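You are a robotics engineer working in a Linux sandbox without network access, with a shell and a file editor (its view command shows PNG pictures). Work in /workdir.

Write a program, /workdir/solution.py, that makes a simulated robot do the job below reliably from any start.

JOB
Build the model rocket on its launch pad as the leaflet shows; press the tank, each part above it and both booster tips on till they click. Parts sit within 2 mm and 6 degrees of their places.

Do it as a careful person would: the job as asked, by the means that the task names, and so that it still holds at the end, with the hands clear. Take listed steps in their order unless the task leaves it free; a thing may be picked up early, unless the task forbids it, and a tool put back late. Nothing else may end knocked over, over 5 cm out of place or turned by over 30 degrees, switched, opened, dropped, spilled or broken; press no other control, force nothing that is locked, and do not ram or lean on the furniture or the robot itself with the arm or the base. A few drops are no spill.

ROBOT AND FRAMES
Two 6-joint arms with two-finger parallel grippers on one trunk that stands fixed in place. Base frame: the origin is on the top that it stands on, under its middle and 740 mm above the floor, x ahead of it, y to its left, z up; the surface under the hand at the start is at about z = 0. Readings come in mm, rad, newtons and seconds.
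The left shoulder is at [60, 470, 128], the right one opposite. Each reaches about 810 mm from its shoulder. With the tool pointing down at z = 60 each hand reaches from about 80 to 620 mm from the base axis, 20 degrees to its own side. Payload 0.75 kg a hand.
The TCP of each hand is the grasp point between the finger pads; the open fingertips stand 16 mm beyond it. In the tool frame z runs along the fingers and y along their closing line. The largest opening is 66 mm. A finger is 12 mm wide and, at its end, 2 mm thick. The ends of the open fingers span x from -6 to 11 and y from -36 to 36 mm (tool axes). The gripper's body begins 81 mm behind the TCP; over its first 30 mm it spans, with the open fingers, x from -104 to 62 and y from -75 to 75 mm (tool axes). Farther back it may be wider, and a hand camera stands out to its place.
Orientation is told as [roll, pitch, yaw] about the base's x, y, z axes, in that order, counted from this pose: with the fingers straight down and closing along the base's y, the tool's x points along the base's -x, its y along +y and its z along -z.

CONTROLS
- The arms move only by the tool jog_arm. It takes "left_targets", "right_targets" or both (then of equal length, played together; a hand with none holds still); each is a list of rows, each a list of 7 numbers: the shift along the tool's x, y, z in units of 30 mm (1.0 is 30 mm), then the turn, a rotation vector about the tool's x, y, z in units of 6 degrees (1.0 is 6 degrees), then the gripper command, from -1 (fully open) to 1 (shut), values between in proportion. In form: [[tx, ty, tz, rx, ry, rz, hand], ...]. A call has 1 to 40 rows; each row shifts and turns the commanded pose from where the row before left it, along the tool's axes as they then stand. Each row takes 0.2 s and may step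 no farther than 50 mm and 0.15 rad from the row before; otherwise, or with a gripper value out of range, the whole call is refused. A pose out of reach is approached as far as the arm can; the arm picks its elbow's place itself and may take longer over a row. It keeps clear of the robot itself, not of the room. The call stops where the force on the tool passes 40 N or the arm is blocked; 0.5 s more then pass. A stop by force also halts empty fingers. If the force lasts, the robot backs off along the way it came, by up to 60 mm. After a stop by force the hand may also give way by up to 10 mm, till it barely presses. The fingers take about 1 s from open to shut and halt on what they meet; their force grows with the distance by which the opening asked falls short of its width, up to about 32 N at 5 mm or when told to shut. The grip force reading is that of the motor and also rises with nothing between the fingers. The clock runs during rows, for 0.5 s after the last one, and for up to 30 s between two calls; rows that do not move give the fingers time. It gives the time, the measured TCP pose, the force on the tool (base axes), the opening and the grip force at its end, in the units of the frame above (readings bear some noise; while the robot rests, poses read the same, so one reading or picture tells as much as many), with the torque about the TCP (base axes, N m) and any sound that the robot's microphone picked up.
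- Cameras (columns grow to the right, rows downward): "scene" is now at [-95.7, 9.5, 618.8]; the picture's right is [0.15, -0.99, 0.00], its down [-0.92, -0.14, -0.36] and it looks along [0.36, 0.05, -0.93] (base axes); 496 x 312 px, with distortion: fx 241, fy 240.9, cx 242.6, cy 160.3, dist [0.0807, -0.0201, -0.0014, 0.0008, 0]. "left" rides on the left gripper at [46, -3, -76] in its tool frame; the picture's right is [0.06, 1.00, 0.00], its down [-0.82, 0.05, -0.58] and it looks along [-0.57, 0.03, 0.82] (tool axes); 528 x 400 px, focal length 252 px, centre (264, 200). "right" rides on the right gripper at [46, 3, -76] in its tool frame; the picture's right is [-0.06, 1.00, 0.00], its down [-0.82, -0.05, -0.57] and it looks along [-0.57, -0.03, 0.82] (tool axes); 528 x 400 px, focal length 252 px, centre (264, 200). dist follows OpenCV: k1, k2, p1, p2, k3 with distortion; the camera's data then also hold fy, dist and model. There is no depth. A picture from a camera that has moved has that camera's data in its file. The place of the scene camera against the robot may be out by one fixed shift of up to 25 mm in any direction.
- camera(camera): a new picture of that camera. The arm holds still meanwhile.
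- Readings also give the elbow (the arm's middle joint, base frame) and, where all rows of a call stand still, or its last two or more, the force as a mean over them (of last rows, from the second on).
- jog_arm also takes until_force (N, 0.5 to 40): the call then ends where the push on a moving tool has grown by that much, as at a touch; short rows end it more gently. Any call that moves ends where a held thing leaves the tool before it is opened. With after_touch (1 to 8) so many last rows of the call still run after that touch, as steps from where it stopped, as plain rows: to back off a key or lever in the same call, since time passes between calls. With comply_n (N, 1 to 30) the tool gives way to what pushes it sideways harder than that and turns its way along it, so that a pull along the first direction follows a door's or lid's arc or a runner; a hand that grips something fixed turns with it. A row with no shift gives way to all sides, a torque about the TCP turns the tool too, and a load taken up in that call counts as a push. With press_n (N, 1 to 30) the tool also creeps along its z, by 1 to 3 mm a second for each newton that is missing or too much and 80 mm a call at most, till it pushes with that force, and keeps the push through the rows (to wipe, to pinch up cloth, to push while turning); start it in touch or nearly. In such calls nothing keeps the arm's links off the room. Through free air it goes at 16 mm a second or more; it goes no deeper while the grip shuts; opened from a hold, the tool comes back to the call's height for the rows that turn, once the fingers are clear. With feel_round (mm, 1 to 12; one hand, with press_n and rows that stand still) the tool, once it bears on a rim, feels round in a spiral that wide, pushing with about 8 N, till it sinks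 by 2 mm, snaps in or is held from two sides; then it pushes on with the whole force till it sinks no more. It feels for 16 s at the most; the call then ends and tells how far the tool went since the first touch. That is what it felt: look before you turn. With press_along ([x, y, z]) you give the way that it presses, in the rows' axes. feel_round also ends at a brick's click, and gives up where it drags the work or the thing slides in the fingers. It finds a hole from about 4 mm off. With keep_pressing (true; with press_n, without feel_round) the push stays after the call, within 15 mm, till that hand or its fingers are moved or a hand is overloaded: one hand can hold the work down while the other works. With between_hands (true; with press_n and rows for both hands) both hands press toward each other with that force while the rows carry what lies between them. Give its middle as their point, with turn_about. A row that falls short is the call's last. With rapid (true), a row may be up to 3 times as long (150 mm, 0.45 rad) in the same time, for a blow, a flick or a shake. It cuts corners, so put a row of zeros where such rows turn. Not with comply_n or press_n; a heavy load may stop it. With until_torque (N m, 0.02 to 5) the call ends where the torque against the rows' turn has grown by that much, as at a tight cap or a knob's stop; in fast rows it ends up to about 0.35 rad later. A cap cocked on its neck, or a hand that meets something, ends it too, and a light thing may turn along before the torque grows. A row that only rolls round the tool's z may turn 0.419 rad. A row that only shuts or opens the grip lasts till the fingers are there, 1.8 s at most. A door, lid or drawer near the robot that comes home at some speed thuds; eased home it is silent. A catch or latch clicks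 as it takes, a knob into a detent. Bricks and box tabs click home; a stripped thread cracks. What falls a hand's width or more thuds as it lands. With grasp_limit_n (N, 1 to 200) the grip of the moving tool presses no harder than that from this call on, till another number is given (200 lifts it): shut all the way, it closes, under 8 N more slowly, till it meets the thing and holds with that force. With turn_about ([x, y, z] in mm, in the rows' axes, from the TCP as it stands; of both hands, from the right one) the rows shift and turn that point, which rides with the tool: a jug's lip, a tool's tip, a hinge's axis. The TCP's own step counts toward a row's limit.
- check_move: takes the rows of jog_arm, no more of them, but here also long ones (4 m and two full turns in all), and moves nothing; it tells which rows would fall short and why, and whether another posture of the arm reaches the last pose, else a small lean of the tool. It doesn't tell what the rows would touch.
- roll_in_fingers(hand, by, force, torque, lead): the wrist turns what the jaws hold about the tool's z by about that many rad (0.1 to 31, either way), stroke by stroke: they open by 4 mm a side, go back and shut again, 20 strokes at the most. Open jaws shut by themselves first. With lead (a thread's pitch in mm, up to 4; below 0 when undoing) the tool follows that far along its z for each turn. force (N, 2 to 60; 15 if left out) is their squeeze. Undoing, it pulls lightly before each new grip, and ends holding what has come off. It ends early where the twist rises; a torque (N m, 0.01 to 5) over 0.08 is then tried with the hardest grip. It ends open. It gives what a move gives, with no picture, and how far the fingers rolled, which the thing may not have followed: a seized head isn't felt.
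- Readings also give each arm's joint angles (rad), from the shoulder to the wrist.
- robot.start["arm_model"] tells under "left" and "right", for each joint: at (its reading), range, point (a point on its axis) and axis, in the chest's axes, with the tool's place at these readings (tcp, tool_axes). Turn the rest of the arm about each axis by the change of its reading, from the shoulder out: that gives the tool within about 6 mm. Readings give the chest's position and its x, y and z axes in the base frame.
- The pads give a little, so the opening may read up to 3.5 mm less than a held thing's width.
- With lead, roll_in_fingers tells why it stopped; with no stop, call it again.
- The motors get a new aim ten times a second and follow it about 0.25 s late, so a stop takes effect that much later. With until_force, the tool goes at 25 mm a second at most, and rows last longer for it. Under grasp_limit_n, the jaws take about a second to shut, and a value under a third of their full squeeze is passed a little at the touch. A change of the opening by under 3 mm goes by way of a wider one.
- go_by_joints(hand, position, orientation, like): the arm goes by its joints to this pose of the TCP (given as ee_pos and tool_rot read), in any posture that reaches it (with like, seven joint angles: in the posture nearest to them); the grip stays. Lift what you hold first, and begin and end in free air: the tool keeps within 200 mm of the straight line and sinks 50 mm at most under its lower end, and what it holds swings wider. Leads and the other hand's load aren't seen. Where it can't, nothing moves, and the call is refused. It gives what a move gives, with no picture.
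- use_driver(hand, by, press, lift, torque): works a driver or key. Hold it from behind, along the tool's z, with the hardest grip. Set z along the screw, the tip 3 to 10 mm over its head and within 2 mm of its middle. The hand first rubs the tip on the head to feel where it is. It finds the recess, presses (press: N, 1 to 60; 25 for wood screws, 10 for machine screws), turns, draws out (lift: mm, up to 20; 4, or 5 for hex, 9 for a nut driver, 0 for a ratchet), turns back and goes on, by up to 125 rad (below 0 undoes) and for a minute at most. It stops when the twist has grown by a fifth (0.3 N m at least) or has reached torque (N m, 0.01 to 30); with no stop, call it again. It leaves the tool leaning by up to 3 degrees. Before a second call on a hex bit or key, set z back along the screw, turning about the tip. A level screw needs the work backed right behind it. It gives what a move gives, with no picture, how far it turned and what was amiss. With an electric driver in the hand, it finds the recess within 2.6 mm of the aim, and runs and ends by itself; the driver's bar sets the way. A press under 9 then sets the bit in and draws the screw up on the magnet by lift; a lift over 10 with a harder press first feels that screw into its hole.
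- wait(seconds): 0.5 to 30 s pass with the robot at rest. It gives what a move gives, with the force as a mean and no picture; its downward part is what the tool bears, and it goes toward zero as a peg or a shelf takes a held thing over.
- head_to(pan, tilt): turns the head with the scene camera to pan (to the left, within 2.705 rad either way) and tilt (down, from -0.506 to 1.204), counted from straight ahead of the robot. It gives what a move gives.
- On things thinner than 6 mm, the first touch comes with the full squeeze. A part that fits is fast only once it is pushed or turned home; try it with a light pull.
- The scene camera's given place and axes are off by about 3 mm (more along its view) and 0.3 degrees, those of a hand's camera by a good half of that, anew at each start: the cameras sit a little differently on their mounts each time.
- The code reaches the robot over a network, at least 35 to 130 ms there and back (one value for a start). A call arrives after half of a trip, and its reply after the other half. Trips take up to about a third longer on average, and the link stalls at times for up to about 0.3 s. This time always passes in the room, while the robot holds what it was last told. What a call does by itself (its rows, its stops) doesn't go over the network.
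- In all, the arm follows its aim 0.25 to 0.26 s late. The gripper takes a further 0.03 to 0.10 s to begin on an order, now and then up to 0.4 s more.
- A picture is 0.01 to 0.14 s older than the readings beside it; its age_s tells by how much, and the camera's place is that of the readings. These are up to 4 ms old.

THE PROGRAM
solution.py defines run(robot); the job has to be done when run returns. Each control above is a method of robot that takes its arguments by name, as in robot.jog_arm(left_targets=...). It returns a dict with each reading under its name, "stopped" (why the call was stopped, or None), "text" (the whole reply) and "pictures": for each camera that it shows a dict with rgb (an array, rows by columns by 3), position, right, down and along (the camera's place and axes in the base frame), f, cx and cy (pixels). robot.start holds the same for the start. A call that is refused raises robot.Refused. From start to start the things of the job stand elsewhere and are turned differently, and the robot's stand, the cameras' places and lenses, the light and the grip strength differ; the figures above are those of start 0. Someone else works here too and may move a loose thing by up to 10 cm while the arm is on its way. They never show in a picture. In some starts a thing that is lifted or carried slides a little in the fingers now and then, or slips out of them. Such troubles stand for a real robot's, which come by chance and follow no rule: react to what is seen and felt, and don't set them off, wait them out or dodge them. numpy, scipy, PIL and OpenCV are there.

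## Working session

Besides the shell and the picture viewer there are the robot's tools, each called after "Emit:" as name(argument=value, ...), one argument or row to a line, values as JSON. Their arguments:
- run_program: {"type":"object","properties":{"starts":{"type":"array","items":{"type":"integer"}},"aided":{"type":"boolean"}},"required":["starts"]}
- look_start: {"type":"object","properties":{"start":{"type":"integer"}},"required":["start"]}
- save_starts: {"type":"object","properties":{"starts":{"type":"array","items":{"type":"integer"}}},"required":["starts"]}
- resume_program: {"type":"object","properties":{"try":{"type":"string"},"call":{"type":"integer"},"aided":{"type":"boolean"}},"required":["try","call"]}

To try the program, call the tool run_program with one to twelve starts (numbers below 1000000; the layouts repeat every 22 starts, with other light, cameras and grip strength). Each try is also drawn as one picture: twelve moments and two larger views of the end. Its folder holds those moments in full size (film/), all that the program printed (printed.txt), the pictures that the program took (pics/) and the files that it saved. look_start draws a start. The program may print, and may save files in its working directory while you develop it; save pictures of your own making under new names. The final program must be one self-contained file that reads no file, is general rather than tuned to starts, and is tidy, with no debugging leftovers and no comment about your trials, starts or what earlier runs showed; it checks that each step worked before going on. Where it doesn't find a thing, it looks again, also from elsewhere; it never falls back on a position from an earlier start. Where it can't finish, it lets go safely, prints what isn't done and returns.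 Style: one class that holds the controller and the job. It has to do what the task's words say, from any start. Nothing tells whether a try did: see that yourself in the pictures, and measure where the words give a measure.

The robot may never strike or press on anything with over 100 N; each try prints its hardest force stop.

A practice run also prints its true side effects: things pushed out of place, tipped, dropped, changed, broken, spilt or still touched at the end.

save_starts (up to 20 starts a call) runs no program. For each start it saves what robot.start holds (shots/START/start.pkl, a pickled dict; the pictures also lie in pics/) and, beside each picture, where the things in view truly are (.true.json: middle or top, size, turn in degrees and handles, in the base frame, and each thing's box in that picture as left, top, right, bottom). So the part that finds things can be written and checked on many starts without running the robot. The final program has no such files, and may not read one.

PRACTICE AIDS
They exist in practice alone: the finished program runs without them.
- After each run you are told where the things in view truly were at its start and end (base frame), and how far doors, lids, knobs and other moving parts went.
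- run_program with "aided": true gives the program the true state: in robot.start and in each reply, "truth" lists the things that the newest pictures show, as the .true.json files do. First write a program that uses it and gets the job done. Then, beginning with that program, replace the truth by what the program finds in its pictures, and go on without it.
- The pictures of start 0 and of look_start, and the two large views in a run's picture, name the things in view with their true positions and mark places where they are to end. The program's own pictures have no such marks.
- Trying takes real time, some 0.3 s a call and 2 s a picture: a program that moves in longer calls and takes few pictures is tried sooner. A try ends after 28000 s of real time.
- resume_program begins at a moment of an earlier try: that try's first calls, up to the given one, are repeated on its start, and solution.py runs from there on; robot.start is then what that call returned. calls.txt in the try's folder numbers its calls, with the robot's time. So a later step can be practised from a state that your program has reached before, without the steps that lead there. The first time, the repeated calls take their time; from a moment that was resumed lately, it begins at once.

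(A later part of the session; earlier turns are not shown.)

```bash
cd /workdir; sed -n 170,400p runs/023_start35/trace.txt | cut -c1-220
```

```text
[252 t332]   ins tank 0 [ 0.5 -1.5  1. ] [-0.7  0.  -0.2] [-1.7, -6.4, -5.3]
[252 t332]  click tank True 1.0
[256 t336] ==== step 6 booster cpu 28
[259 t341] plan booster left cost 1.5 at [265. 232.   0.] lean 0  3.2s
[262 t348]   locate l booster True [268.3 227.1  49.2] tilt 0 az 0 yaw -2 moved 6.4 inn [ 4.  -5.8  1.6 -0.2 -0.4 -2.4] 0.82/148/0.94 best 0.82 0.2s
[266 t352]   locate l booster True [268.4 227.6  49.1] tilt 0 az -0 yaw 3 moved 0.5 inn [ 0.3  0.9 -0.2  0.1 -0.1  2.6] 0.84/130/0.87 best 0.84 0.2s
[267 t354]   settle 2.5 1 [ 0.9 -0.4  0.7] bias [ 0.  1.  1. -2.  1.  1.]
[268 t356]   settle 1.5 1 [ 0.  -0.   1.3] bias [ 0.  4.  0. -2.  2.  1.]
[269 t356]   locate l booster True [268.4 227.7  49.1] tilt 0 az -0 yaw 5 moved 0.2 inn [ 0.2  0.4 -0.1  0.1 -0.   0.8] 0.82/140/0.85 best 0.82 0.2s
[275 t362]   grip booster True w 25.6 hold [-0.3 -0.4  1. ] axis [-0.3 -0.9] chg [0.1 0.8 0.2] [-0.7  0.   0. ] 0.81/113/0.91 0.81/113/0.91
[275 t362]   locate l pad True [238.   47.3  71.8] tilt 0 az -0 yaw -36 moved 1.1 inn [-1.3 -2.6 -0.5  0.2 -0.1  0.2] 0.84/597/0.99 best 0.84 0.3s
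[277 t366]   settle 1.5 1 [ 0.7 -1.2  1.5] bias [-0.  0.  2. -0.  1.  0.]
[278 t366]   grip booster True w 25.6 hold [-0.3 -0.4  1.1] axis [-0.4 -0.9] chg [0.2 0.2 0.1] [-0.1  0.1  0. ] 0.77/106/0.89 0.77/107/0.89
[278 t366]   locate l pad True [237.8  47.1  71.8] tilt 0 az -0 yaw -35 moved 0.3 inn [ 0.4 -0.4  0.1  0.3 -0.2  0.1] 0.81/341/1.00 best 0.81 0.2s
[278 t366]  enter booster [0. 0. 0.]
[279 t368]   settle 0.8 1 [-0.1  0.2  0.3] bias [-1.  2. -0. -0.  3.  0.]
[280 t369]   ins booster 0 [ 0.4 -0.6 71.3] [ 0.1 -0.1  0.1] [1.3, -0.5, 3.8]
[281 t370]   ins booster 0 [ 0.   0.4 68.1] [ 0.2 -0.   0.1] [4.3, -8.4, 2.7]
[282 t371]   ins booster 0 [-0.4 -0.1 67.7] [-0.   0.   0.1] [4.8, -12.3, 2.0]
[283 t372]   ins booster 0 [-1.3 -0.1 64.7] [-0.   0.1 -0.5] [0.0, -3.2, 1.3]
[284 t373]   ins booster 0 [-2.3  0.  58.8] [-0.   0.4 -0.4] [0.7, -0.1, 2.0]
[287 t378]   ins booster 0 [-0.9 -0.6 -0.6] [-0.4  0.  -0.5] [1.5, -6.7, 3.1]
[287 t378]  slide booster True -0.6
[292 t383]   locate l pad True [238.   47.   71.8] tilt 0 az -0 yaw -35 moved 0.2 inn [ 0.5 -0.  -0.1  0.1 -0.2  0.7] 0.80/573/0.98 best 0.80 0.4s
[292 t383]   locate l booster True [204.9  69.7  77.9] tilt 0 az -0 yaw 10 moved 0.5 inn [ 0.4 -0.4 -0.2  0.1 -0.   0. ] 0.77/86/1.00 best 0.77 0.1s
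[292 t383]  inspect booster [ 0.3 -0.3 -0.1  0.1 -0.   0. ]
[292 t383] ==== step 7 booster cpu 36
[295 t388] plan booster left cost 1.5 at [172. 243.   0.] lean 10  0.7s
[298 t392]   locate l booster True [172.7 242.6  48.3] tilt 0 az -0 yaw 0 moved 1.0 inn [ 0.9 -0.3  0.4  0.1 -0.1  0. ] 0.82/150/0.92 best 0.82 0.2s
[302 t397]   locate l booster True [172.6 243.1  48.9] tilt 0 az -0 yaw -1 moved 0.8 inn [ 0.4  0.7  1.   0.1 -0.1 -0.7] 0.84/147/0.84 best 0.84 0.2s
[303 t398]   settle 2.5 1 [ 0.9 -1.3  1.7] bias [ 1.  0.  3. -2.  0.  1.]
[304 t400]   settle 1.5 1 [-0.1 -0.4  0.5] bias [ 1.  3.  2. -1.  3.  1.]
[305 t400]   locate l booster True [172.7 243.   48.9] tilt 0 az -0 yaw -1 moved 0.1 inn [ 0.2  0.  -0.1  0.1 -0.   0. ] 0.83/150/0.89 best 0.83 0.2s
[311 t407]   grip booster True w 25.5 hold [-0.5 -0.4 -0.3] axis [-10.   -0.5] chg [0.3 0.5 0.1] [-0.3  0.   0.4] 0.79/121/0.97 0.79/121/0.97
[311 t407]   locate l pad True [237.8  47.   71.8] tilt 0 az -0 yaw -35 moved 0.0 inn [-0.   0.4 -1.   0.1 -0.  -0.3] 0.83/219/0.91 best 0.83 0.2s
[313 t411]   settle 1.5 1 [0.9 0.3 1.2] bias [-0. -0.  2. -1. -2. -1.]
[314 t411]   grip booster True w 25.5 hold [-0.6 -0.4 -0.2] axis [-10.3  -0.4] chg [ 0.3 -0.1  0.1] [ 0.1  0.2 -0.1] 0.77/120/0.77 0.78/121/0.77
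[314 t411]   locate l pad True [237.9  47.   71.8] tilt 0 az -0 yaw -35 moved 0.1 inn [0.1 0.6 0.4 0.1 0.1 0. ] 0.70/163/0.99 best 0.70 0.2s
[314 t411]  enter booster [0. 0. 0.]
[316 t414]   settle 0.8 2 [ 0.6  0.4 -0.4] bias [-0.  2. -0. -2.  2.  3.]
[317 t415]   ins booster 0 [-1.  -0.3 69.7] [ 0.3  0.2 -0.3] [-1.8, 2.4, 1.9]
[318 t416]   ins booster 0 [-1.2 -0.7 69.8] [-0.3  0.1 -0.1] [5.9, -12.7, 1.2]
[319 t417]   ins booster 0 [-0.7  0.2 68.7] [0.  0.1 0.1] [-3.9, 10.7, -4.1]
[320 t418]   ins booster 0 [-0.1  0.3 65.8] [ 0.1  0.  -0. ] [-0.8, 2.4, 0.7]
[321 t419]   ins booster 0 [ 0.6 -0.1 64.8] [ 0.  -0.1 -0. ] [1.4, -1.9, 3.7]
[322 t420]   ins booster 0 [ 0.7 -0.6 59.1] [ 0.  -0.1 -0.1] [1.2, -1.9, 4.4]
[325 t424]   ins booster 0 [ 0.8 -0.2  0.7] [ 0.  -0.2 -0.1] [-0.7, 0.9, 0.6]
[325 t424]  slide booster True 0.7
[330 t429]   locate l pad True [237.9  46.9  71.8] tilt 0 az -0 yaw -34 moved 0.1 inn [-0.3 -0.1 -0.2  0.   0.2  0.7] 0.72/100/1.00 best 0.72 0.3s
[330 t429]   locate l booster True [271.2  23.7  77.9] tilt 0 az -0 yaw 26 moved 0.4 inn [-0.  -0.3 -0.2  0.1 -0.2 -0. ] 0.81/65/1.00 best 0.81 0.1s
[330 t429]  inspect booster [-0.  -0.2 -0.2  0.1 -0.2 -0. ]
[330 t429] ==== step 8 tip cpu 41
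[333 t435] plan tip left cost 0.5 at [321. 221.   0.] lean 0  3.0s
[336 t442]   locate l tip True [320.3 218.2  15. ] tilt 0 az 0 yaw -0 moved 3.0 inn [-1.4 -2.8  1.  -0.1  0.  -0.1] 0.82/55/1.00 best 0.82 0.2s
[340 t446]   locate l tip True [320.1 218.6  15.1] tilt 0 az 0 yaw -0 moved 0.4 inn [-0.4  0.7  0.9 -0.1 -0.  -0.1] 0.85/54/1.00 best 0.85 0.2s
[341 t447]   settle 2.5 1 [ 0.3 -1.5  1.2] bias [ 0.  0.  2.  3. -0. -1.]
[342 t449]   settle 1.5 1 [1.1 0.8 1. ] bias [-0.  1.  3. -2. -2. -0.]
[343 t449]   locate l tip True [320.2 218.6  15.1] tilt 0 az -0 yaw -0 moved 0.1 inn [ 0.   0.2 -0.1  0.1  0.1 -0.2] 0.88/54/1.00 best 0.88 0.2s
[349 t456]   grip tip True w 25.6 hold [-0.1 -0.4  0.2] axis [-0.8  0.2] chg [0.2 0.  0.5] [0.  0.8 0. ] 0.78/26/1.00 0.82/28/1.00
[349 t456]   locate l pad True [238.1  46.6  71.6] tilt 0 az -0 yaw -34 moved 0.1 inn [-0.  -0.2 -1.4  0.2  0.   0.3] 0.80/409/0.86 best 0.80 0.3s
[351 t459]   settle 1.5 1 [ 0.2 -0.4  1.2] bias [ 0. -1.  4. -0. -4.  0.]
[352 t459]   grip tip True w 25.6 hold [-0.  -0.3 -0. ] axis [-0.7  0.1] chg [ 0.1  0.1 -0.2] [-0. -0.  0.] 0.82/28/1.00 0.83/28/1.00
[352 t459]   locate l pad True [238.2  46.6  71.6] tilt 0 az -0 yaw -34 moved 0.1 inn [ 0.2  0.2 -0.1  0.  -0.1  0. ] 0.79/403/0.97 best 0.79 0.3s
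[352 t459]  enter tip [0. 0. 0.]
[353 t461]   settle 0.8 1 [-0.6 -0.1 -0.5] bias [ 0. -1.  3. -0. -3.  0.]
[354 t462]   ins tip 0 [-0.1 -0.6  8.8] [-0.2  0.2 -0.2] [-0.4, -2.1, 3.7]
[355 t463]   ins tip 0 [0.2 0.  7.7] [-0.1  0.1  0. ] [1.3, 0.1, 3.5]
[356 t464]   ins tip 0 [0.2 0.2 6.4] [-0.2  0.   0.3] [1.5, -2.1, 6.0]
[357 t465]   ins tip 0 [ 0.1 -0.3  5.6] [-0.1 -0.3  0. ] [0.1, -1.6, 6.7]
[359 t467]   ins tip 10 [-0.6  0.4  4.5] [-0.  -0.1 -0.1] [2.1, -3.6, 8.6]
[360 t468]   ins tip 14 [-1.   1.6  2.2] [ 0.6  0.  -0.2] [0.9, -1.1, 9.1]
[361 t469] ! jog_arm None ['heard: snap']
[363 t471]   ins tip 0 [-2.3  2.8 -0.3] [ 1.   0.2 -0.3] [-1.4, 3.3, -2.2]
[363 t471]  click tip True -0.3
[367 t476] ==== step 9 tip cpu 47
[370 t480] plan tip right cost 1.8 at [ 242. -134.    0.] lean -10  0.9s
[373 t485]   locate r tip True [ 239.7 -135.1   15. ] tilt 0 az -0 yaw 0 moved 2.3 inn [-2.1 -1.2  0.2  0.   0.   0. ] 0.83/55/1.00 best 0.83 0.1s
[377 t490]   locate r tip True [ 239.7 -134.8   15. ] tilt 0 az -0 yaw 1 moved 0.3 inn [-0.3  0.2  0.9  0.2 -0.2  0.6] 0.87/55/1.00 best 0.87 0.1s
[378 t491]   settle 2.5 1 [ 0.9 -0.4  0.8] bias [ 1.  2. -1.  1.  1. -2.]
[379 t492]   settle 1.5 1 [-0.  -0.2  0.6] bias [ 1.  4. -3.  1.  3. -1.]
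[380 t492]   locate r tip True [ 239.6 -134.8   15. ] tilt 0 az -0 yaw 1 moved 0.1 inn [-0.3 -0.1  0.2  0.1 -0.1  0. ] 0.83/53/1.00 best 0.83 0.1s
[386 t502]   grip tip True w 25.7 hold [-1.5 -1.2 10. ] axis [16.2  0. ] chg [-2.9 -0.1  8.9] [ 0.1 -6.4  0.2] 0.71/29/1.00 0.80/41/1.00
[386 t502]   locate r pad True [238.6  47.8  73.9] tilt 0 az -0 yaw -35 moved 1.0 inn [-0.9  2.1 -0.6 -0.2  0.1 -1.6] 0.78/504/0.99 best 0.78 0.4s
[389 t506]   settle 1.5 2 [0.3 0.8 0. ] bias [-1.  0.  6. -1. -1.  1.]
[390 t506]   grip tip True w 25.7 hold [-1.3 -1.2  9.4] axis [16.   0.1] chg [ 0.2 -0.  -0.6] [0.  0.1 0.1] 0.74/39/1.00 0.74/37/1.00
[390 t506]   locate r pad True [238.5  47.8  73.9] tilt 0 az -0 yaw -35 moved 0.1 inn [ 0.1 -0.2  0.2 -0.1 -0.1 -0.2] 0.82/328/1.00 best 0.82 0.3s
[390 t506]  enter tip [0. 0. 0.]
[393 t510]   settle 0.8 3 [-0.2 -0.7 -1.2] bias [ 0. -1. -2.  0.  0.  0.]
[394 t511]   ins tip 0 [ 0.2  1.  12.2] [ 0.4 -0.1  0.1] [8.1, 15.0, 1.3]
[395 t512]   ins tip 0 [ 0.6  1.2 11.5] [ 0.4 -0.3  0. ] [2.8, 5.1, 4.2]
[396 t513]   ins tip 0 [-1.6 -1.9  6.7] [-0.8  0.4  0.3] [-3.4, -7.0, -0.8]
[397 t514]   ins tip 0 [-1.1 -0.7  7.7] [-0.3  0.2  0.2] [4.8, 10.2, -1.9]
[398 t515]   ins tip 0 [0.1 0.8 9.7] [ 0.4 -0.2 -0. ] [7.2, 15.0, 2.6]
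[399 t516]   ins tip 0 [-0.2  0.8  6.7] [ 0.2  0.  -0. ] [0.4, 2.8, 3.9]
[401 t518]   ins tip 10 [-1.8 -3.5  2.2] [-1.1  0.6  0.3] [0.9, 0.8, 3.1]
[402 t519]   ins tip 14 [-1.  -4.4 -1.1] [-1.7  0.4  0.3] [-0.9, -1.4, 4.7]
[403 t520]   ins tip 18 [ 0.3 -5.7 -1.4] [-1.9  0.7  0.1] [-2.3, -5.3, 6.3]
[404 t522]   ins tip 23 [ 0.9 -5.6 -2.5] [-1.8  0.6  0. ] [2.5, 2.5, 13.0]
[405 t522]   ins tip 28 [ 2.  -7.  -6.4] [-2.2  0.6 -0.2] [5.0, 6.9, 17.3]
[406 t524]   ins tip 33 [ 3.3 -8.3 -7.7] [-2.5  0.5 -0.3] [2.4, 1.9, 18.7]
[407 t524]   ins tip 0 [ 3.1 -9.6 -6.7] [-2.9  0.6 -0.1] [3.7, 5.6, 0.6]
[407 t524]  click tip False -6.7
[410 t528]   settle 1.5 1 [1.  0.1 2.4] bias [ 0. -0.  5.  2. -4.  0.]
[411 t528]   grip tip True w 25.7 hold [ 1.9 -1.1  0.9] axis [16.2 -0.6] chg [ 3.1  0.3 -8.5] [-0.5 -0.2 -0.8] 0.53/27/1.00 0.67/36/1.00 0.63/29/1.00 0.61/29/1.00 0.49/21/1.00 0.60/24/1.00
[411 t528]   locate r pad True [238.6  47.7  73.9] tilt 0 az -0 yaw -36 moved 0.1 inn [ 0.  -0.4  0.5 -0.2 -0.  -1. ] 0.81/330/1.00 best 0.81 0.2s
[411 t528]  enter tip [0. 0. 0.]
[414 t532]   settle 0.8 3 [-0.  -0.1 -0.7] bias [-1.  3. -1. -1. -3.  1.]
[415 t533]   ins tip 0 [ 0.7  1.5 11.3] [ 0.2 -0.1 -0. ] [7.5, 14.8, 2.1]
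[416 t534]   ins tip 0 [0.5 0.5 9. ] [ 0.2 -0.1 -0.2] [8.0, 15.6, 0.6]
[417 t535]   ins tip 0 [ 1.2 -1.   7.7] [-0.1 -0.2 -0. ] [-1.4, -2.2, 0.2]
[418 t536]   ins tip 0 [0.5 0.4 6.2] [ 0.2 -0.1  0.1] [1.0, 2.3, 4.9]
[419 t537]   ins tip 0 [0.6 0.2 4.4] [ 0.2 -0.1 -0.1] [1.2, -0.4, 4.5]
[421 t539]   ins tip 10 [ 0.6 -1.3  3.3] [-0.3 -0.1 -0. ] [1.1, 2.8, 7.4]
[422 t540]   ins tip 14 [ 1.4 -2.8  2.4] [-0.5 -0.1 -0.1] [0.1, -1.3, 9.6]
[423 t541]   ins tip 18 [ 2.7 -3.7  1.2] [-0.8 -0.2 -0.3] [2.1, 0.4, 13.5]
[424 t542]   ins tip 23 [ 2.8 -4.  -1.8] [-1.   0.1 -0.3] [-1.4, -4.1, 15.0]
[425 t543]   ins tip 28 [ 3.4 -4.7 -2.5] [-1.2  0.  -0.3] [6.2, 9.3, 23.1]
[426 t544]   ins tip 33 [ 3.8 -5.3 -2.7] [-1.1  0.2 -0.4] [7.7, 8.8, 28.2]
[427 t545]   ins tip 0 [ 3.7 -5.5 -2.4] [-1.2  0.3 -0.4] [2.6, 5.8, 1.8]
[427 t545]  click tip False -2.4
[431 t549]   settle 1.5 2 [-1.   0.7  1.2] bias [-2. -2. -0.  0.  0.  0.]
[432 t549]   grip tip True w 25.6 hold [ 1.7 -1.1  1.7] axis [16.1 -0.5] chg [-0.2 -0.   0.8] [0.1 0.1 0.1] 0.70/38/1.00 0.69/33/1.00
[432 t549]   locate r pad True [237.8  49.6  73.9] tilt 0 az -0 yaw -36 moved 2.1 inn [ 0.3 -0.4  0.9 -1.8 -1.3  0.3] 0.79/352/0.99 best 0.79 0.3s
[432 t549]  enter tip [1.8 0.  0. ]
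[436 t554]   settle 0.8 4 [ 0.5  0.4 -0.1] bias [ 3. -0. -4.  3. -3.  0.]
[437 t555]   ins tip 0 [ 2.6  0.7 10.5] [ 0.3 -0.1  0. ] [5.2, 9.1, 1.1]
[438 t556]   ins tip 0 [2.7 0.3 9. ] [ 0.2 -0.2 -0.1] [7.8, 12.6, 2.6]
[439 t557]   ins tip 0 [ 2.3 -0.1  8.8] [ 0.1 -0.1 -0.1] [-1.7, -6.3, 0.9]
[440 t558]   ins tip 0 [2.4 0.5 6.4] [-0.1 -0.  -0.1] [-1.3, -5.1, 2.9]
[441 t559]   ins tip 0 [1.8 0.4 5.7] [ 0.1 -0.1  0.2] [8.8, 14.1, 0.9]
[443 t561]   ins tip 10 [ 1.  -2.3  0.8] [-1.   0.2  0.3] [-0.2, -1.4, 1.9]
[444 t562]   ins tip 14 [ 0.7 -3.1 -1.6] [-1.2  0.3  0.2] [4.6, 6.1, 7.7]
[445 t563]   ins tip 18 [ 1.4 -4.1 -1.9] [-1.5  0.4  0.3] [-4.0, -9.0, 5.9]
[446 t564]   ins tip 23 [ 2.9 -4.5 -2.8] [-1.5  0.3  0.1] [3.9, 4.7, 16.5]
[447 t565]   ins tip 28 [ 4.1 -5.4 -3.4] [-1.6  0.3 -0.1] [4.5, 4.5, 21.1]
[448 t566]   ins tip 33 [ 4.8 -6.  -3.8] [-1.7  0.2 -0. ] [7.3, 9.6, 27.4]
[449 t567]   ins tip 0 [ 4.4 -6.5 -3.3] [-1.8  0.3 -0.1] [-3.2, -5.7, -3.1]
[449 t567]  click tip False -3.3
[453 t571]   settle 1.5 2 [ 1.2 -0.1 -0. ] bias [ 1. -4.  3.  6. -3. -0.]
[454 t571]   grip tip True w 25.6 hold [ 1.6 -1.1  1.8] axis [16.  -0.6] chg [-0.  -0.   0.1] [-0.  0. -0.] 0.73/38/1.00 0.70/35/1.00
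[454 t571]   locate r pad True [238.3  50.5  74. ] tilt 0 az -0 yaw -36 moved 1.0 inn [ 1.4 -1.6  0.5 -1.7 -0.8 -0. ] 0.78/354/1.00 best 0.78 0.3s
[454 t571]  enter tip [-1.8  0.   0. ]
[459 t577]   settle 0.8 5 [ 1.2 -0.9  0. ] bias [13. -0. -2.  6. -2.  2.]
[460 t578]   ins tip 0 [-0.7 -0.1 11.9] [-0.  -0.2 -0.2] [3.2, -0.9, 3.6]
[461 t579]   ins tip 0 [-0.5  0.5 11.1] [ 0.2 -0.3 -0.1] [3.0, 2.6, 4.8]
[462 t580]   ins tip 0 [-1.6  0.2  9.4] [ 0.  -0.1  0.1] [-0.1, -4.6, 1.5]
[463 t581]   ins tip 0 [-1.7  0.6  9.2] [ 0.1 -0.1  0.2] [2.6, 0.9, 5.3]
[464 t582]   ins tip 0 [-1.8  0.2  6.3] [ 0.1 -0.1  0.2] [3.6, 1.7, 3.5]
[466 t584]   ins tip 10 [-3.  -2.5  2.2] [-0.8  0.3  0.2] [2.7, 0.1, 4.4]
[467 t585]   ins tip 14 [-2.  -4.4 -1. ] [-1.1  0.4  0. ] [0.2, -5.3, 4.1]
[468 t586]   ins tip 18 [-0.3 -4.9 -2.5] [-1.3  0.2 -0.1] [0.8, -5.0, 6.0]
[469 t588]   ins tip 23 [ 0.2 -5.6 -2.7] [-1.4  0.2 -0.1] [1.4, -3.7, 11.8]
[470 t588]   ins tip 28 [ 1.1 -6.1 -3.2] [-1.5  0.2 -0.3] [7.7, 6.9, 20.6]
[471 t590]   ins tip 33 [ 1.8 -6.9 -3.6] [-1.7  0.3 -0.4] [1.2, -5.7, 20.0]
[472 t591]   ins tip 0 [ 1.4 -6.4 -3.2] [-1.6  0.5 -0.5] [3.7, 4.9, 0.2]
[472 t591]  click tip False -3.2
[477 t596]   settle 1.5 3 [ 1.3 -0.4  0.3] bias [ 3.  0.  1.  6. -5. -2.]
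[478 t596]   grip tip True w 25.6 hold [ 2. -1.  1.] axis [15.1 -0.7] chg [ 0.5  0.2 -0.8] [-0.1  1.  -0.2] 0.70/37/1.00 0.74/37/1.00
[478 t596]   locate r pad True [238.5  50.4  74. ] tilt 0 az -0 yaw -36 moved 0.3 inn [ 0.7 -1.5  0.4 -0.9 -0.4 -0.2] 0.79/340/0.99 best 0.79 0.3s
[478 t596]  enter tip [0.  1.8 0. ]
[482 t600]   settle 0.8 4 [ 0.5  0.  -0.7] bias [ 7.  0. -4.  6. -3.  1.]
[483 t602]   ins tip 0 [ 0.4  2.9 11.4] [ 0.3 -0.3 -0.1] [8.6, 14.8, 1.9]
[484 t602]   ins tip 0 [-0.3  2.4 10.4] [ 0.2 -0.1 -0.1] [2.3, 2.3, 1.4]
[485 t604]   ins tip 0 [0.  2.7 7.7] [ 0.1 -0.  -0.1] [-2.8, -5.8, 0.7]
[486 t605]   ins tip 0 [0.2 2.6 6.6] [ 0.2 -0.   0.1] [4.2, 7.6, 4.7]
[487 t606]   ins tip 0 [0.  2.4 5.9] [ 0.1 -0.   0. ] [3.5, 4.3, 0.5]
[489 t608]   ins tip 10 [-1.3 -0.2  0.8] [-0.7  0.5  0. ] [-1.6, -4.7, 2.3]
[490 t609]   ins tip 14 [ 0.4 -2.6 -1.5] [-1.4  0.4 -0. ] [0.6, -4.0, 5.4]
[491 t610]   ins tip 18 [ 0.5 -2.8 -1.8] [-1.4  0.4 -0. ] [2.7, 3.9, 11.1]
[492 t611]   ins tip 23 [ 1.3 -3.  -2.5] [-1.3  0.2 -0.1] [5.9, 6.2, 17.3]
[493 t612]   ins tip 28 [ 3.8 -5.6 -3.6] [-1.9  0.5 -0.2] [0.0, -5.4, 15.7]
[494 t613]   ins tip 33 [ 4.3 -5.4 -3.7] [-1.8  0.3 -0.3] [4.2, 0.3, 24.6]
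[495 t614]   ins tip 0 [ 3.  -5.8 -2.3] [-2.1  0.6 -0.1] [-2.3, -6.3, -4.1]
[495 t614]  click tip False -2.3
[498 t617]   settle 1.5 1 [ 0.5 -0.6  0.3] bias [-0.  1. -2.  3.  1. -1.]
[499 t617]   grip tip True w 25.6 hold [ 1.7 -1.1  1.4] axis [16.2 -0.7] chg [-0.4 -0.1  0.3] [ 0.  -1.2  0.1] 0.70/37/1.00 0.69/34/1.00
[499 t617]   locate r pad True [238.4  49.9  74. ] tilt 0 az -0 yaw -36 moved 0.5 inn [ 0.3 -1.1 -0.2 -0.4 -0.3  0. ] 0.77/338/1.00 best 0.77 0.3s
[499 t617]  enter tip [-0.  -1.8  0. ]
[504 t623]   settle 0.8 5 [ 0.7 -0.9 -1.6] bias [ 5.  1. -3.  5. -2. -2.]
[505 t624]   ins tip 0 [ 1.2 -1.2 11. ] [ 0.1 -0.2 -0. ] [7.8, 12.9, 1.1]
[506 t625]   ins tip 0 [ 1.  -1.3 11.1] [ 0.3 -0.3 -0.1] [8.8, 15.5, 1.0]
[507 t626]   ins tip 0 [-0.9 -2.5  9.7] [-0.1  0.1  0.2] [-0.7, -3.2, 1.9]
[508 t627]   ins tip 0 [-1.  -2.4  7.7] [-0.3  0.3  0. ] [-1.1, -3.9, 1.5]
[509 t628]   ins tip 0 [ 0.3 -0.5  7. ] [ 0.2  0.  -0. ] [4.2, 5.2, 3.5]
[510 t629]   ins tip 0 [ 0.4 -0.5  6.7] [ 0.2 -0.1 -0.1] [6.3, 10.1, -0.5]
[511 t630]   ins tip 0 [ 0.1 -1.3  6.3] [ 0.1 -0.1 -0.1] [8.6, 15.2, 1.6]
[513 t632]   ins tip 10 [-1.  -4.4  1. ] [-0.8  0.2 -0. ] [2.1, 2.5, 3.5]
[514 t633]   ins tip 14 [-0.4 -5.  -1.5] [-1.1  0.1 -0. ] [3.2, 4.6, 7.3]
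[515 t634]   ins tip 18 [ 0.2 -5.7 -2. ] [-1.2  0.2 -0.1] [0.5, 0.9, 8.9]
[516 t635]   ins tip 23 [ 1.3 -6.1 -3. ] [-1.3  0.2 -0.1] [3.4, 2.3, 13.0]
[517 t636]   ins tip 28 [ 1.9 -6.6 -3.6] [-1.4  0.1 -0.2] [2.4, 1.6, 17.5]
[518 t638]   ins tip 33 [ 2.9 -7.5 -3.8] [-1.5  0.1 -0.3] [2.1, 2.0, 21.9]
[519 t638]   ins tip 0 [ 2.9 -7.4 -3.7] [-1.4  0.2 -0.3] [1.2, 1.1, -0.4]
[519 t638]  click tip False -3.7
[521 t641]  set_down tip
[522 t641]   grip tip True w 25.6 hold [ 1.8 -1.   1.1] axis [16.  -0.3] chg [ 0.1  0.  -0.3] [0.2 0.2 0.4] 0.71/39/1.00 0.73/38/1.00
[522 t641]  landing tilt 0 lean -16
[527 t654] ! jog_arm stopped in row 5 (right hand): the force on the tool passed its limit at 49 N (the readings are from after the stop); the commanded pose is now the measured one ['stopped in row 5 (right hand): the f
[528 t655] Setback: the right arm stopped short.
[531 t661]  seek pad vacated [238.  50.  74.] -> [207. -12.  74.] yaw -36
[534 t667]   grip tip True w 25.6 hold [ 1.6 -1.1  1.6] axis [15.9 -0.5] chg [-0.2 -0.   0.5] [-0.1  0.1 -0.3] 0.69/39/1.00 0.67/37/1.00
[534 t667]   locate r pad False [206.9 -12.5  73.8] tilt 0 az 0 yaw -36 moved 0.0 inn None  0.1s
[537 t669]   grip tip True w 25.6 hold [ 1.6 -1.2  1.4] axis [16.  -0.6] chg [ 0.  -0.  -0.2] [-0.1 -0.  -0.2] 0.69/39/1.00 0.69/37/1.00
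[537 t669]   locate r pad False [206.9 -12.5  73.8] tilt 0 az 0 yaw -36 moved 0.0 inn None  0.1s
[540 t672]   grip tip True w 25.6 hold [ 1.5 -1.   1.9] axis [16.2 -0.7] chg [-0.2  0.1  0.5] [-0.  -0.3 -0. ] 0.73/39/1.00 0.72/33/1.00
[540 t672]   locate r pad True [208.7 -11.6  73.8] tilt 0 az 0 yaw -102 moved 2.0 inn [ 0.   0.  -1.  -0.3 -0.7  0. ] 42 49 31 32 45 79 47 80 34 best 0.80 2.0s
[543 t678]   grip tip True w 25.6 hold [ 1.  -1.1  3.5] axis [16.  -0.7] chg [-0.5 -0.1  1.6] [ 0.   0.2 -0. ] 0.67/40/1.00 0.80/40/1.00
[543 t678]   locate r pad True [208.2  -9.9  73.8] tilt 0 az 0 yaw -102 moved 1.8 inn [-2.5  0.3  0.4 -0.3  0.5  0. ] 0.76/458/0.98 best 0.76 0.4s
[545 t682]   settle 1.5 1 [-0.1  0.3  0.9] bias [ 0.  2. -1. -1.  2.  0.]
[546 t682]   grip tip True w 25.6 hold [ 1.4 -0.6  3.6] axis [15.7 -0.4] chg [0.5 0.4 0.1] [0.2 0.4 0.4] 0.67/35/1.00 0.67/27/1.00
[546 t682]   locate r pad True [207.9 -10.   73.8] tilt 0 az 0 yaw -102 moved 0.4 inn [-0.8 -0.5 -0.2  0.1  0.3 -0. ] 0.83/238/1.00 best 0.83 0.3s
[546 t682]  enter tip [0. 0. 0.]
[547 t683]   settle 0.8 1 [-0.4  0.4  0.5] bias [ 0. -0.  4. -1. -3. -2.]
[548 t684]   ins tip 0 [0.  0.2 9.4] [-0.   0.1  0.2] [3.9, 16.6, 0.4]
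[549 t685]   ins tip 0 [ 0.8 -0.6  7.2] [ 0.  -0.2  0.1] [4.8, 16.4, 1.4]
[550 t686]   ins tip 0 [-0.4 -0.9  7.2] [-0.1  0.1 -0. ] [-1.7, -8.5, -0.6]
[551 t687]   ins tip 0 [-0.4 -0.9  4.2] [-0.4  0.2 -0. ] [-4.0, -13.6, -2.2]
[552 t688]   ins tip 0 [0.6 0.3 3.8] [ 0.1 -0.1 -0. ] [6.0, 16.8, 2.0]
[554 t690]   ins tip 10 [0.5 0.8 1.3] [ 0.3 -0.1 -0.1] [0.6, 1.6, 6.3]
[555 t691]   ins tip 14 [0.6 0.9 1.1] [ 0.3 -0.1 -0.1] [-0.5, 1.2, 11.2]
[556 t692]   ins tip 18 [ 0.1  0.5 -2.6] [-0.1  0.1 -0. ] [-0.5, -1.3, 11.3]
[557 t694]   ins tip 23 [-0.1  0.5 -2.8] [-0.1  0.1 -0. ] [0.0, 1.6, 17.5]
[558 t694]   ins tip 28 [-0.4  0.6 -2.8] [-0.1  0.3 -0. ] [-2.0, -7.0, 19.6]
[559 t696]   ins tip 33 [-0.5  0.6 -2.9] [-0.1  0.3 -0.1] [-1.3, -1.8, 27.8]
[560 t696]   ins tip 0 [-0.4  0.7 -3. ] [ 0.   0.3 -0.1] [0.0, 1.1, 1.0]
[560 t696]  click tip False -3.0
[563 t699]   settle 1.5 1 [ 0.1 -1.5 -1.3] bias [ 1.  0. -4. -0. -0. -1.]
[564 t699]   grip tip True w 25.6 hold [ 0.7 -1.1  4.4] axis [16.1 -0.9] chg [-0.8 -0.4  0.7] [-0.4 -0.5 -0.7] 0.70/38/1.00 0.69/37/1.00
[564 t699]   locate r pad True [208.  -10.1  73.8] tilt 0 az 0 yaw -102 moved 0.1 inn [-0.2  0.1 -0.5  0.1  0.2  0.6] 0.83/230/1.00 best 0.83 0.3s
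[564 t699]  enter tip [0. 0. 0.]
[567 t703]   settle 0.8 3 [ 0.3  0.4 -1. ] bias [ 0.  1. -3.  1.  1. -2.]
```

```bash
cd /workdir/dev; cat show.py | head -60; cat t_held.py; python t_held.py 023_start35:386 023_start35:390 023_start35:411 023_start35:432 023_start35:522 023_start35:534
```

```text
# show.py RUN n1 n2 ... : pictures of these calls with the fitted models drawn
from util import *
def load(run):
    return pickle.load(open(glob.glob(f'/workdir/runs/{run}*/log.pkl')[0],'rb'))
def picture(log,n):
    for e in log:
        if e[0]=='call' and e[1]==n and e[4].get('pictures'):
            c=e[3].get('camera') or list(e[4]['pictures'])[0]
            p=dict(e[4]['pictures'][c]); p['rgb']=cv2.imdecode(p['rgb'],1); return p
def shape_of(d):
    if d['kind']=='pad': return joined([(SHAPES['pad'],np.eye(4))]+[(SHAPES[m[0]],m[1]) for m in d['mounted']])
    return SHAPES[d['kind']]
if __name__=='__main__':
    args=[a for a in sys.argv[2:] if a[0]!='-']; flags=[a for a in sys.argv[2:] if a[0]=='-']
    ims=[];labs=[]; run=sys.argv[1]; log=load(run)
    for a in args:
        if ':' in a: run,a=a.split(':'); log=load(run)
        n=int(a); p=picture(log,n); fits=[e[3] for e in log if e[0]=='fit' and e[1]==n]
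        v=make_view(p,fits[-1]['cam'] if fits else camera_frame(p)); v.image=p['rgb'].astype(np.float32)
        items=[(shape_of(d),d['frame']) for d in fits]
        if fits: v.blockers=[(fingers_shape(fits[-1]['width']),fits[-1]['tool'],0)]
        h,w=v.image.shape[:2]
        if '-raw' in flags or not items: im=np.ascontiguousarray(p['rgb'][::-1,::-1,::-1]) if fits else p['rgb'][...,::-1]
        else: im=draw(v,items,box=None if '-z' in flags else (0,0,w,h),z=4 if '-z' in flags else 2)
        ims.append(im); labs.append(f"{n} "+' '.join(f"{d['kind']}:{d['ok']}" for d in fits))
    cols=1 if len(ims)==1 else 2 if len(ims)<=4 else 3 if len(ims)<=9 else 4
    tile(ims,'/workdir/pics/show.png',cols,{1:1056,2:700,3:528,4:400}[cols],labs)
from show import *
ims=[];labs=[]
for a in sys.argv[1:]:
    if ':' in a: run,a=a.split(':'); log=load(run)
    n=int(a); p=picture(log,n); d=[e[3] for e in log if e[0]=='fit' and e[1]==n and e[2]=='grip'][0]
    v=make_view(p,d['cam']); v.image=p['rgb'].astype(np.float32); v.blockers=[(fingers_shape(d['width']),d['tool'],0)]
    ims.append(draw(v,[(SHAPES[d['kind']],d['frame'])],z=5,pad=25)); labs.append(f"{run} {n} {np.arcsin(d['held'][1][0,2])/DEG:.1f}")
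tile(ims,'/workdir/pics/show.png',min(len(ims),4),400,labs)
```

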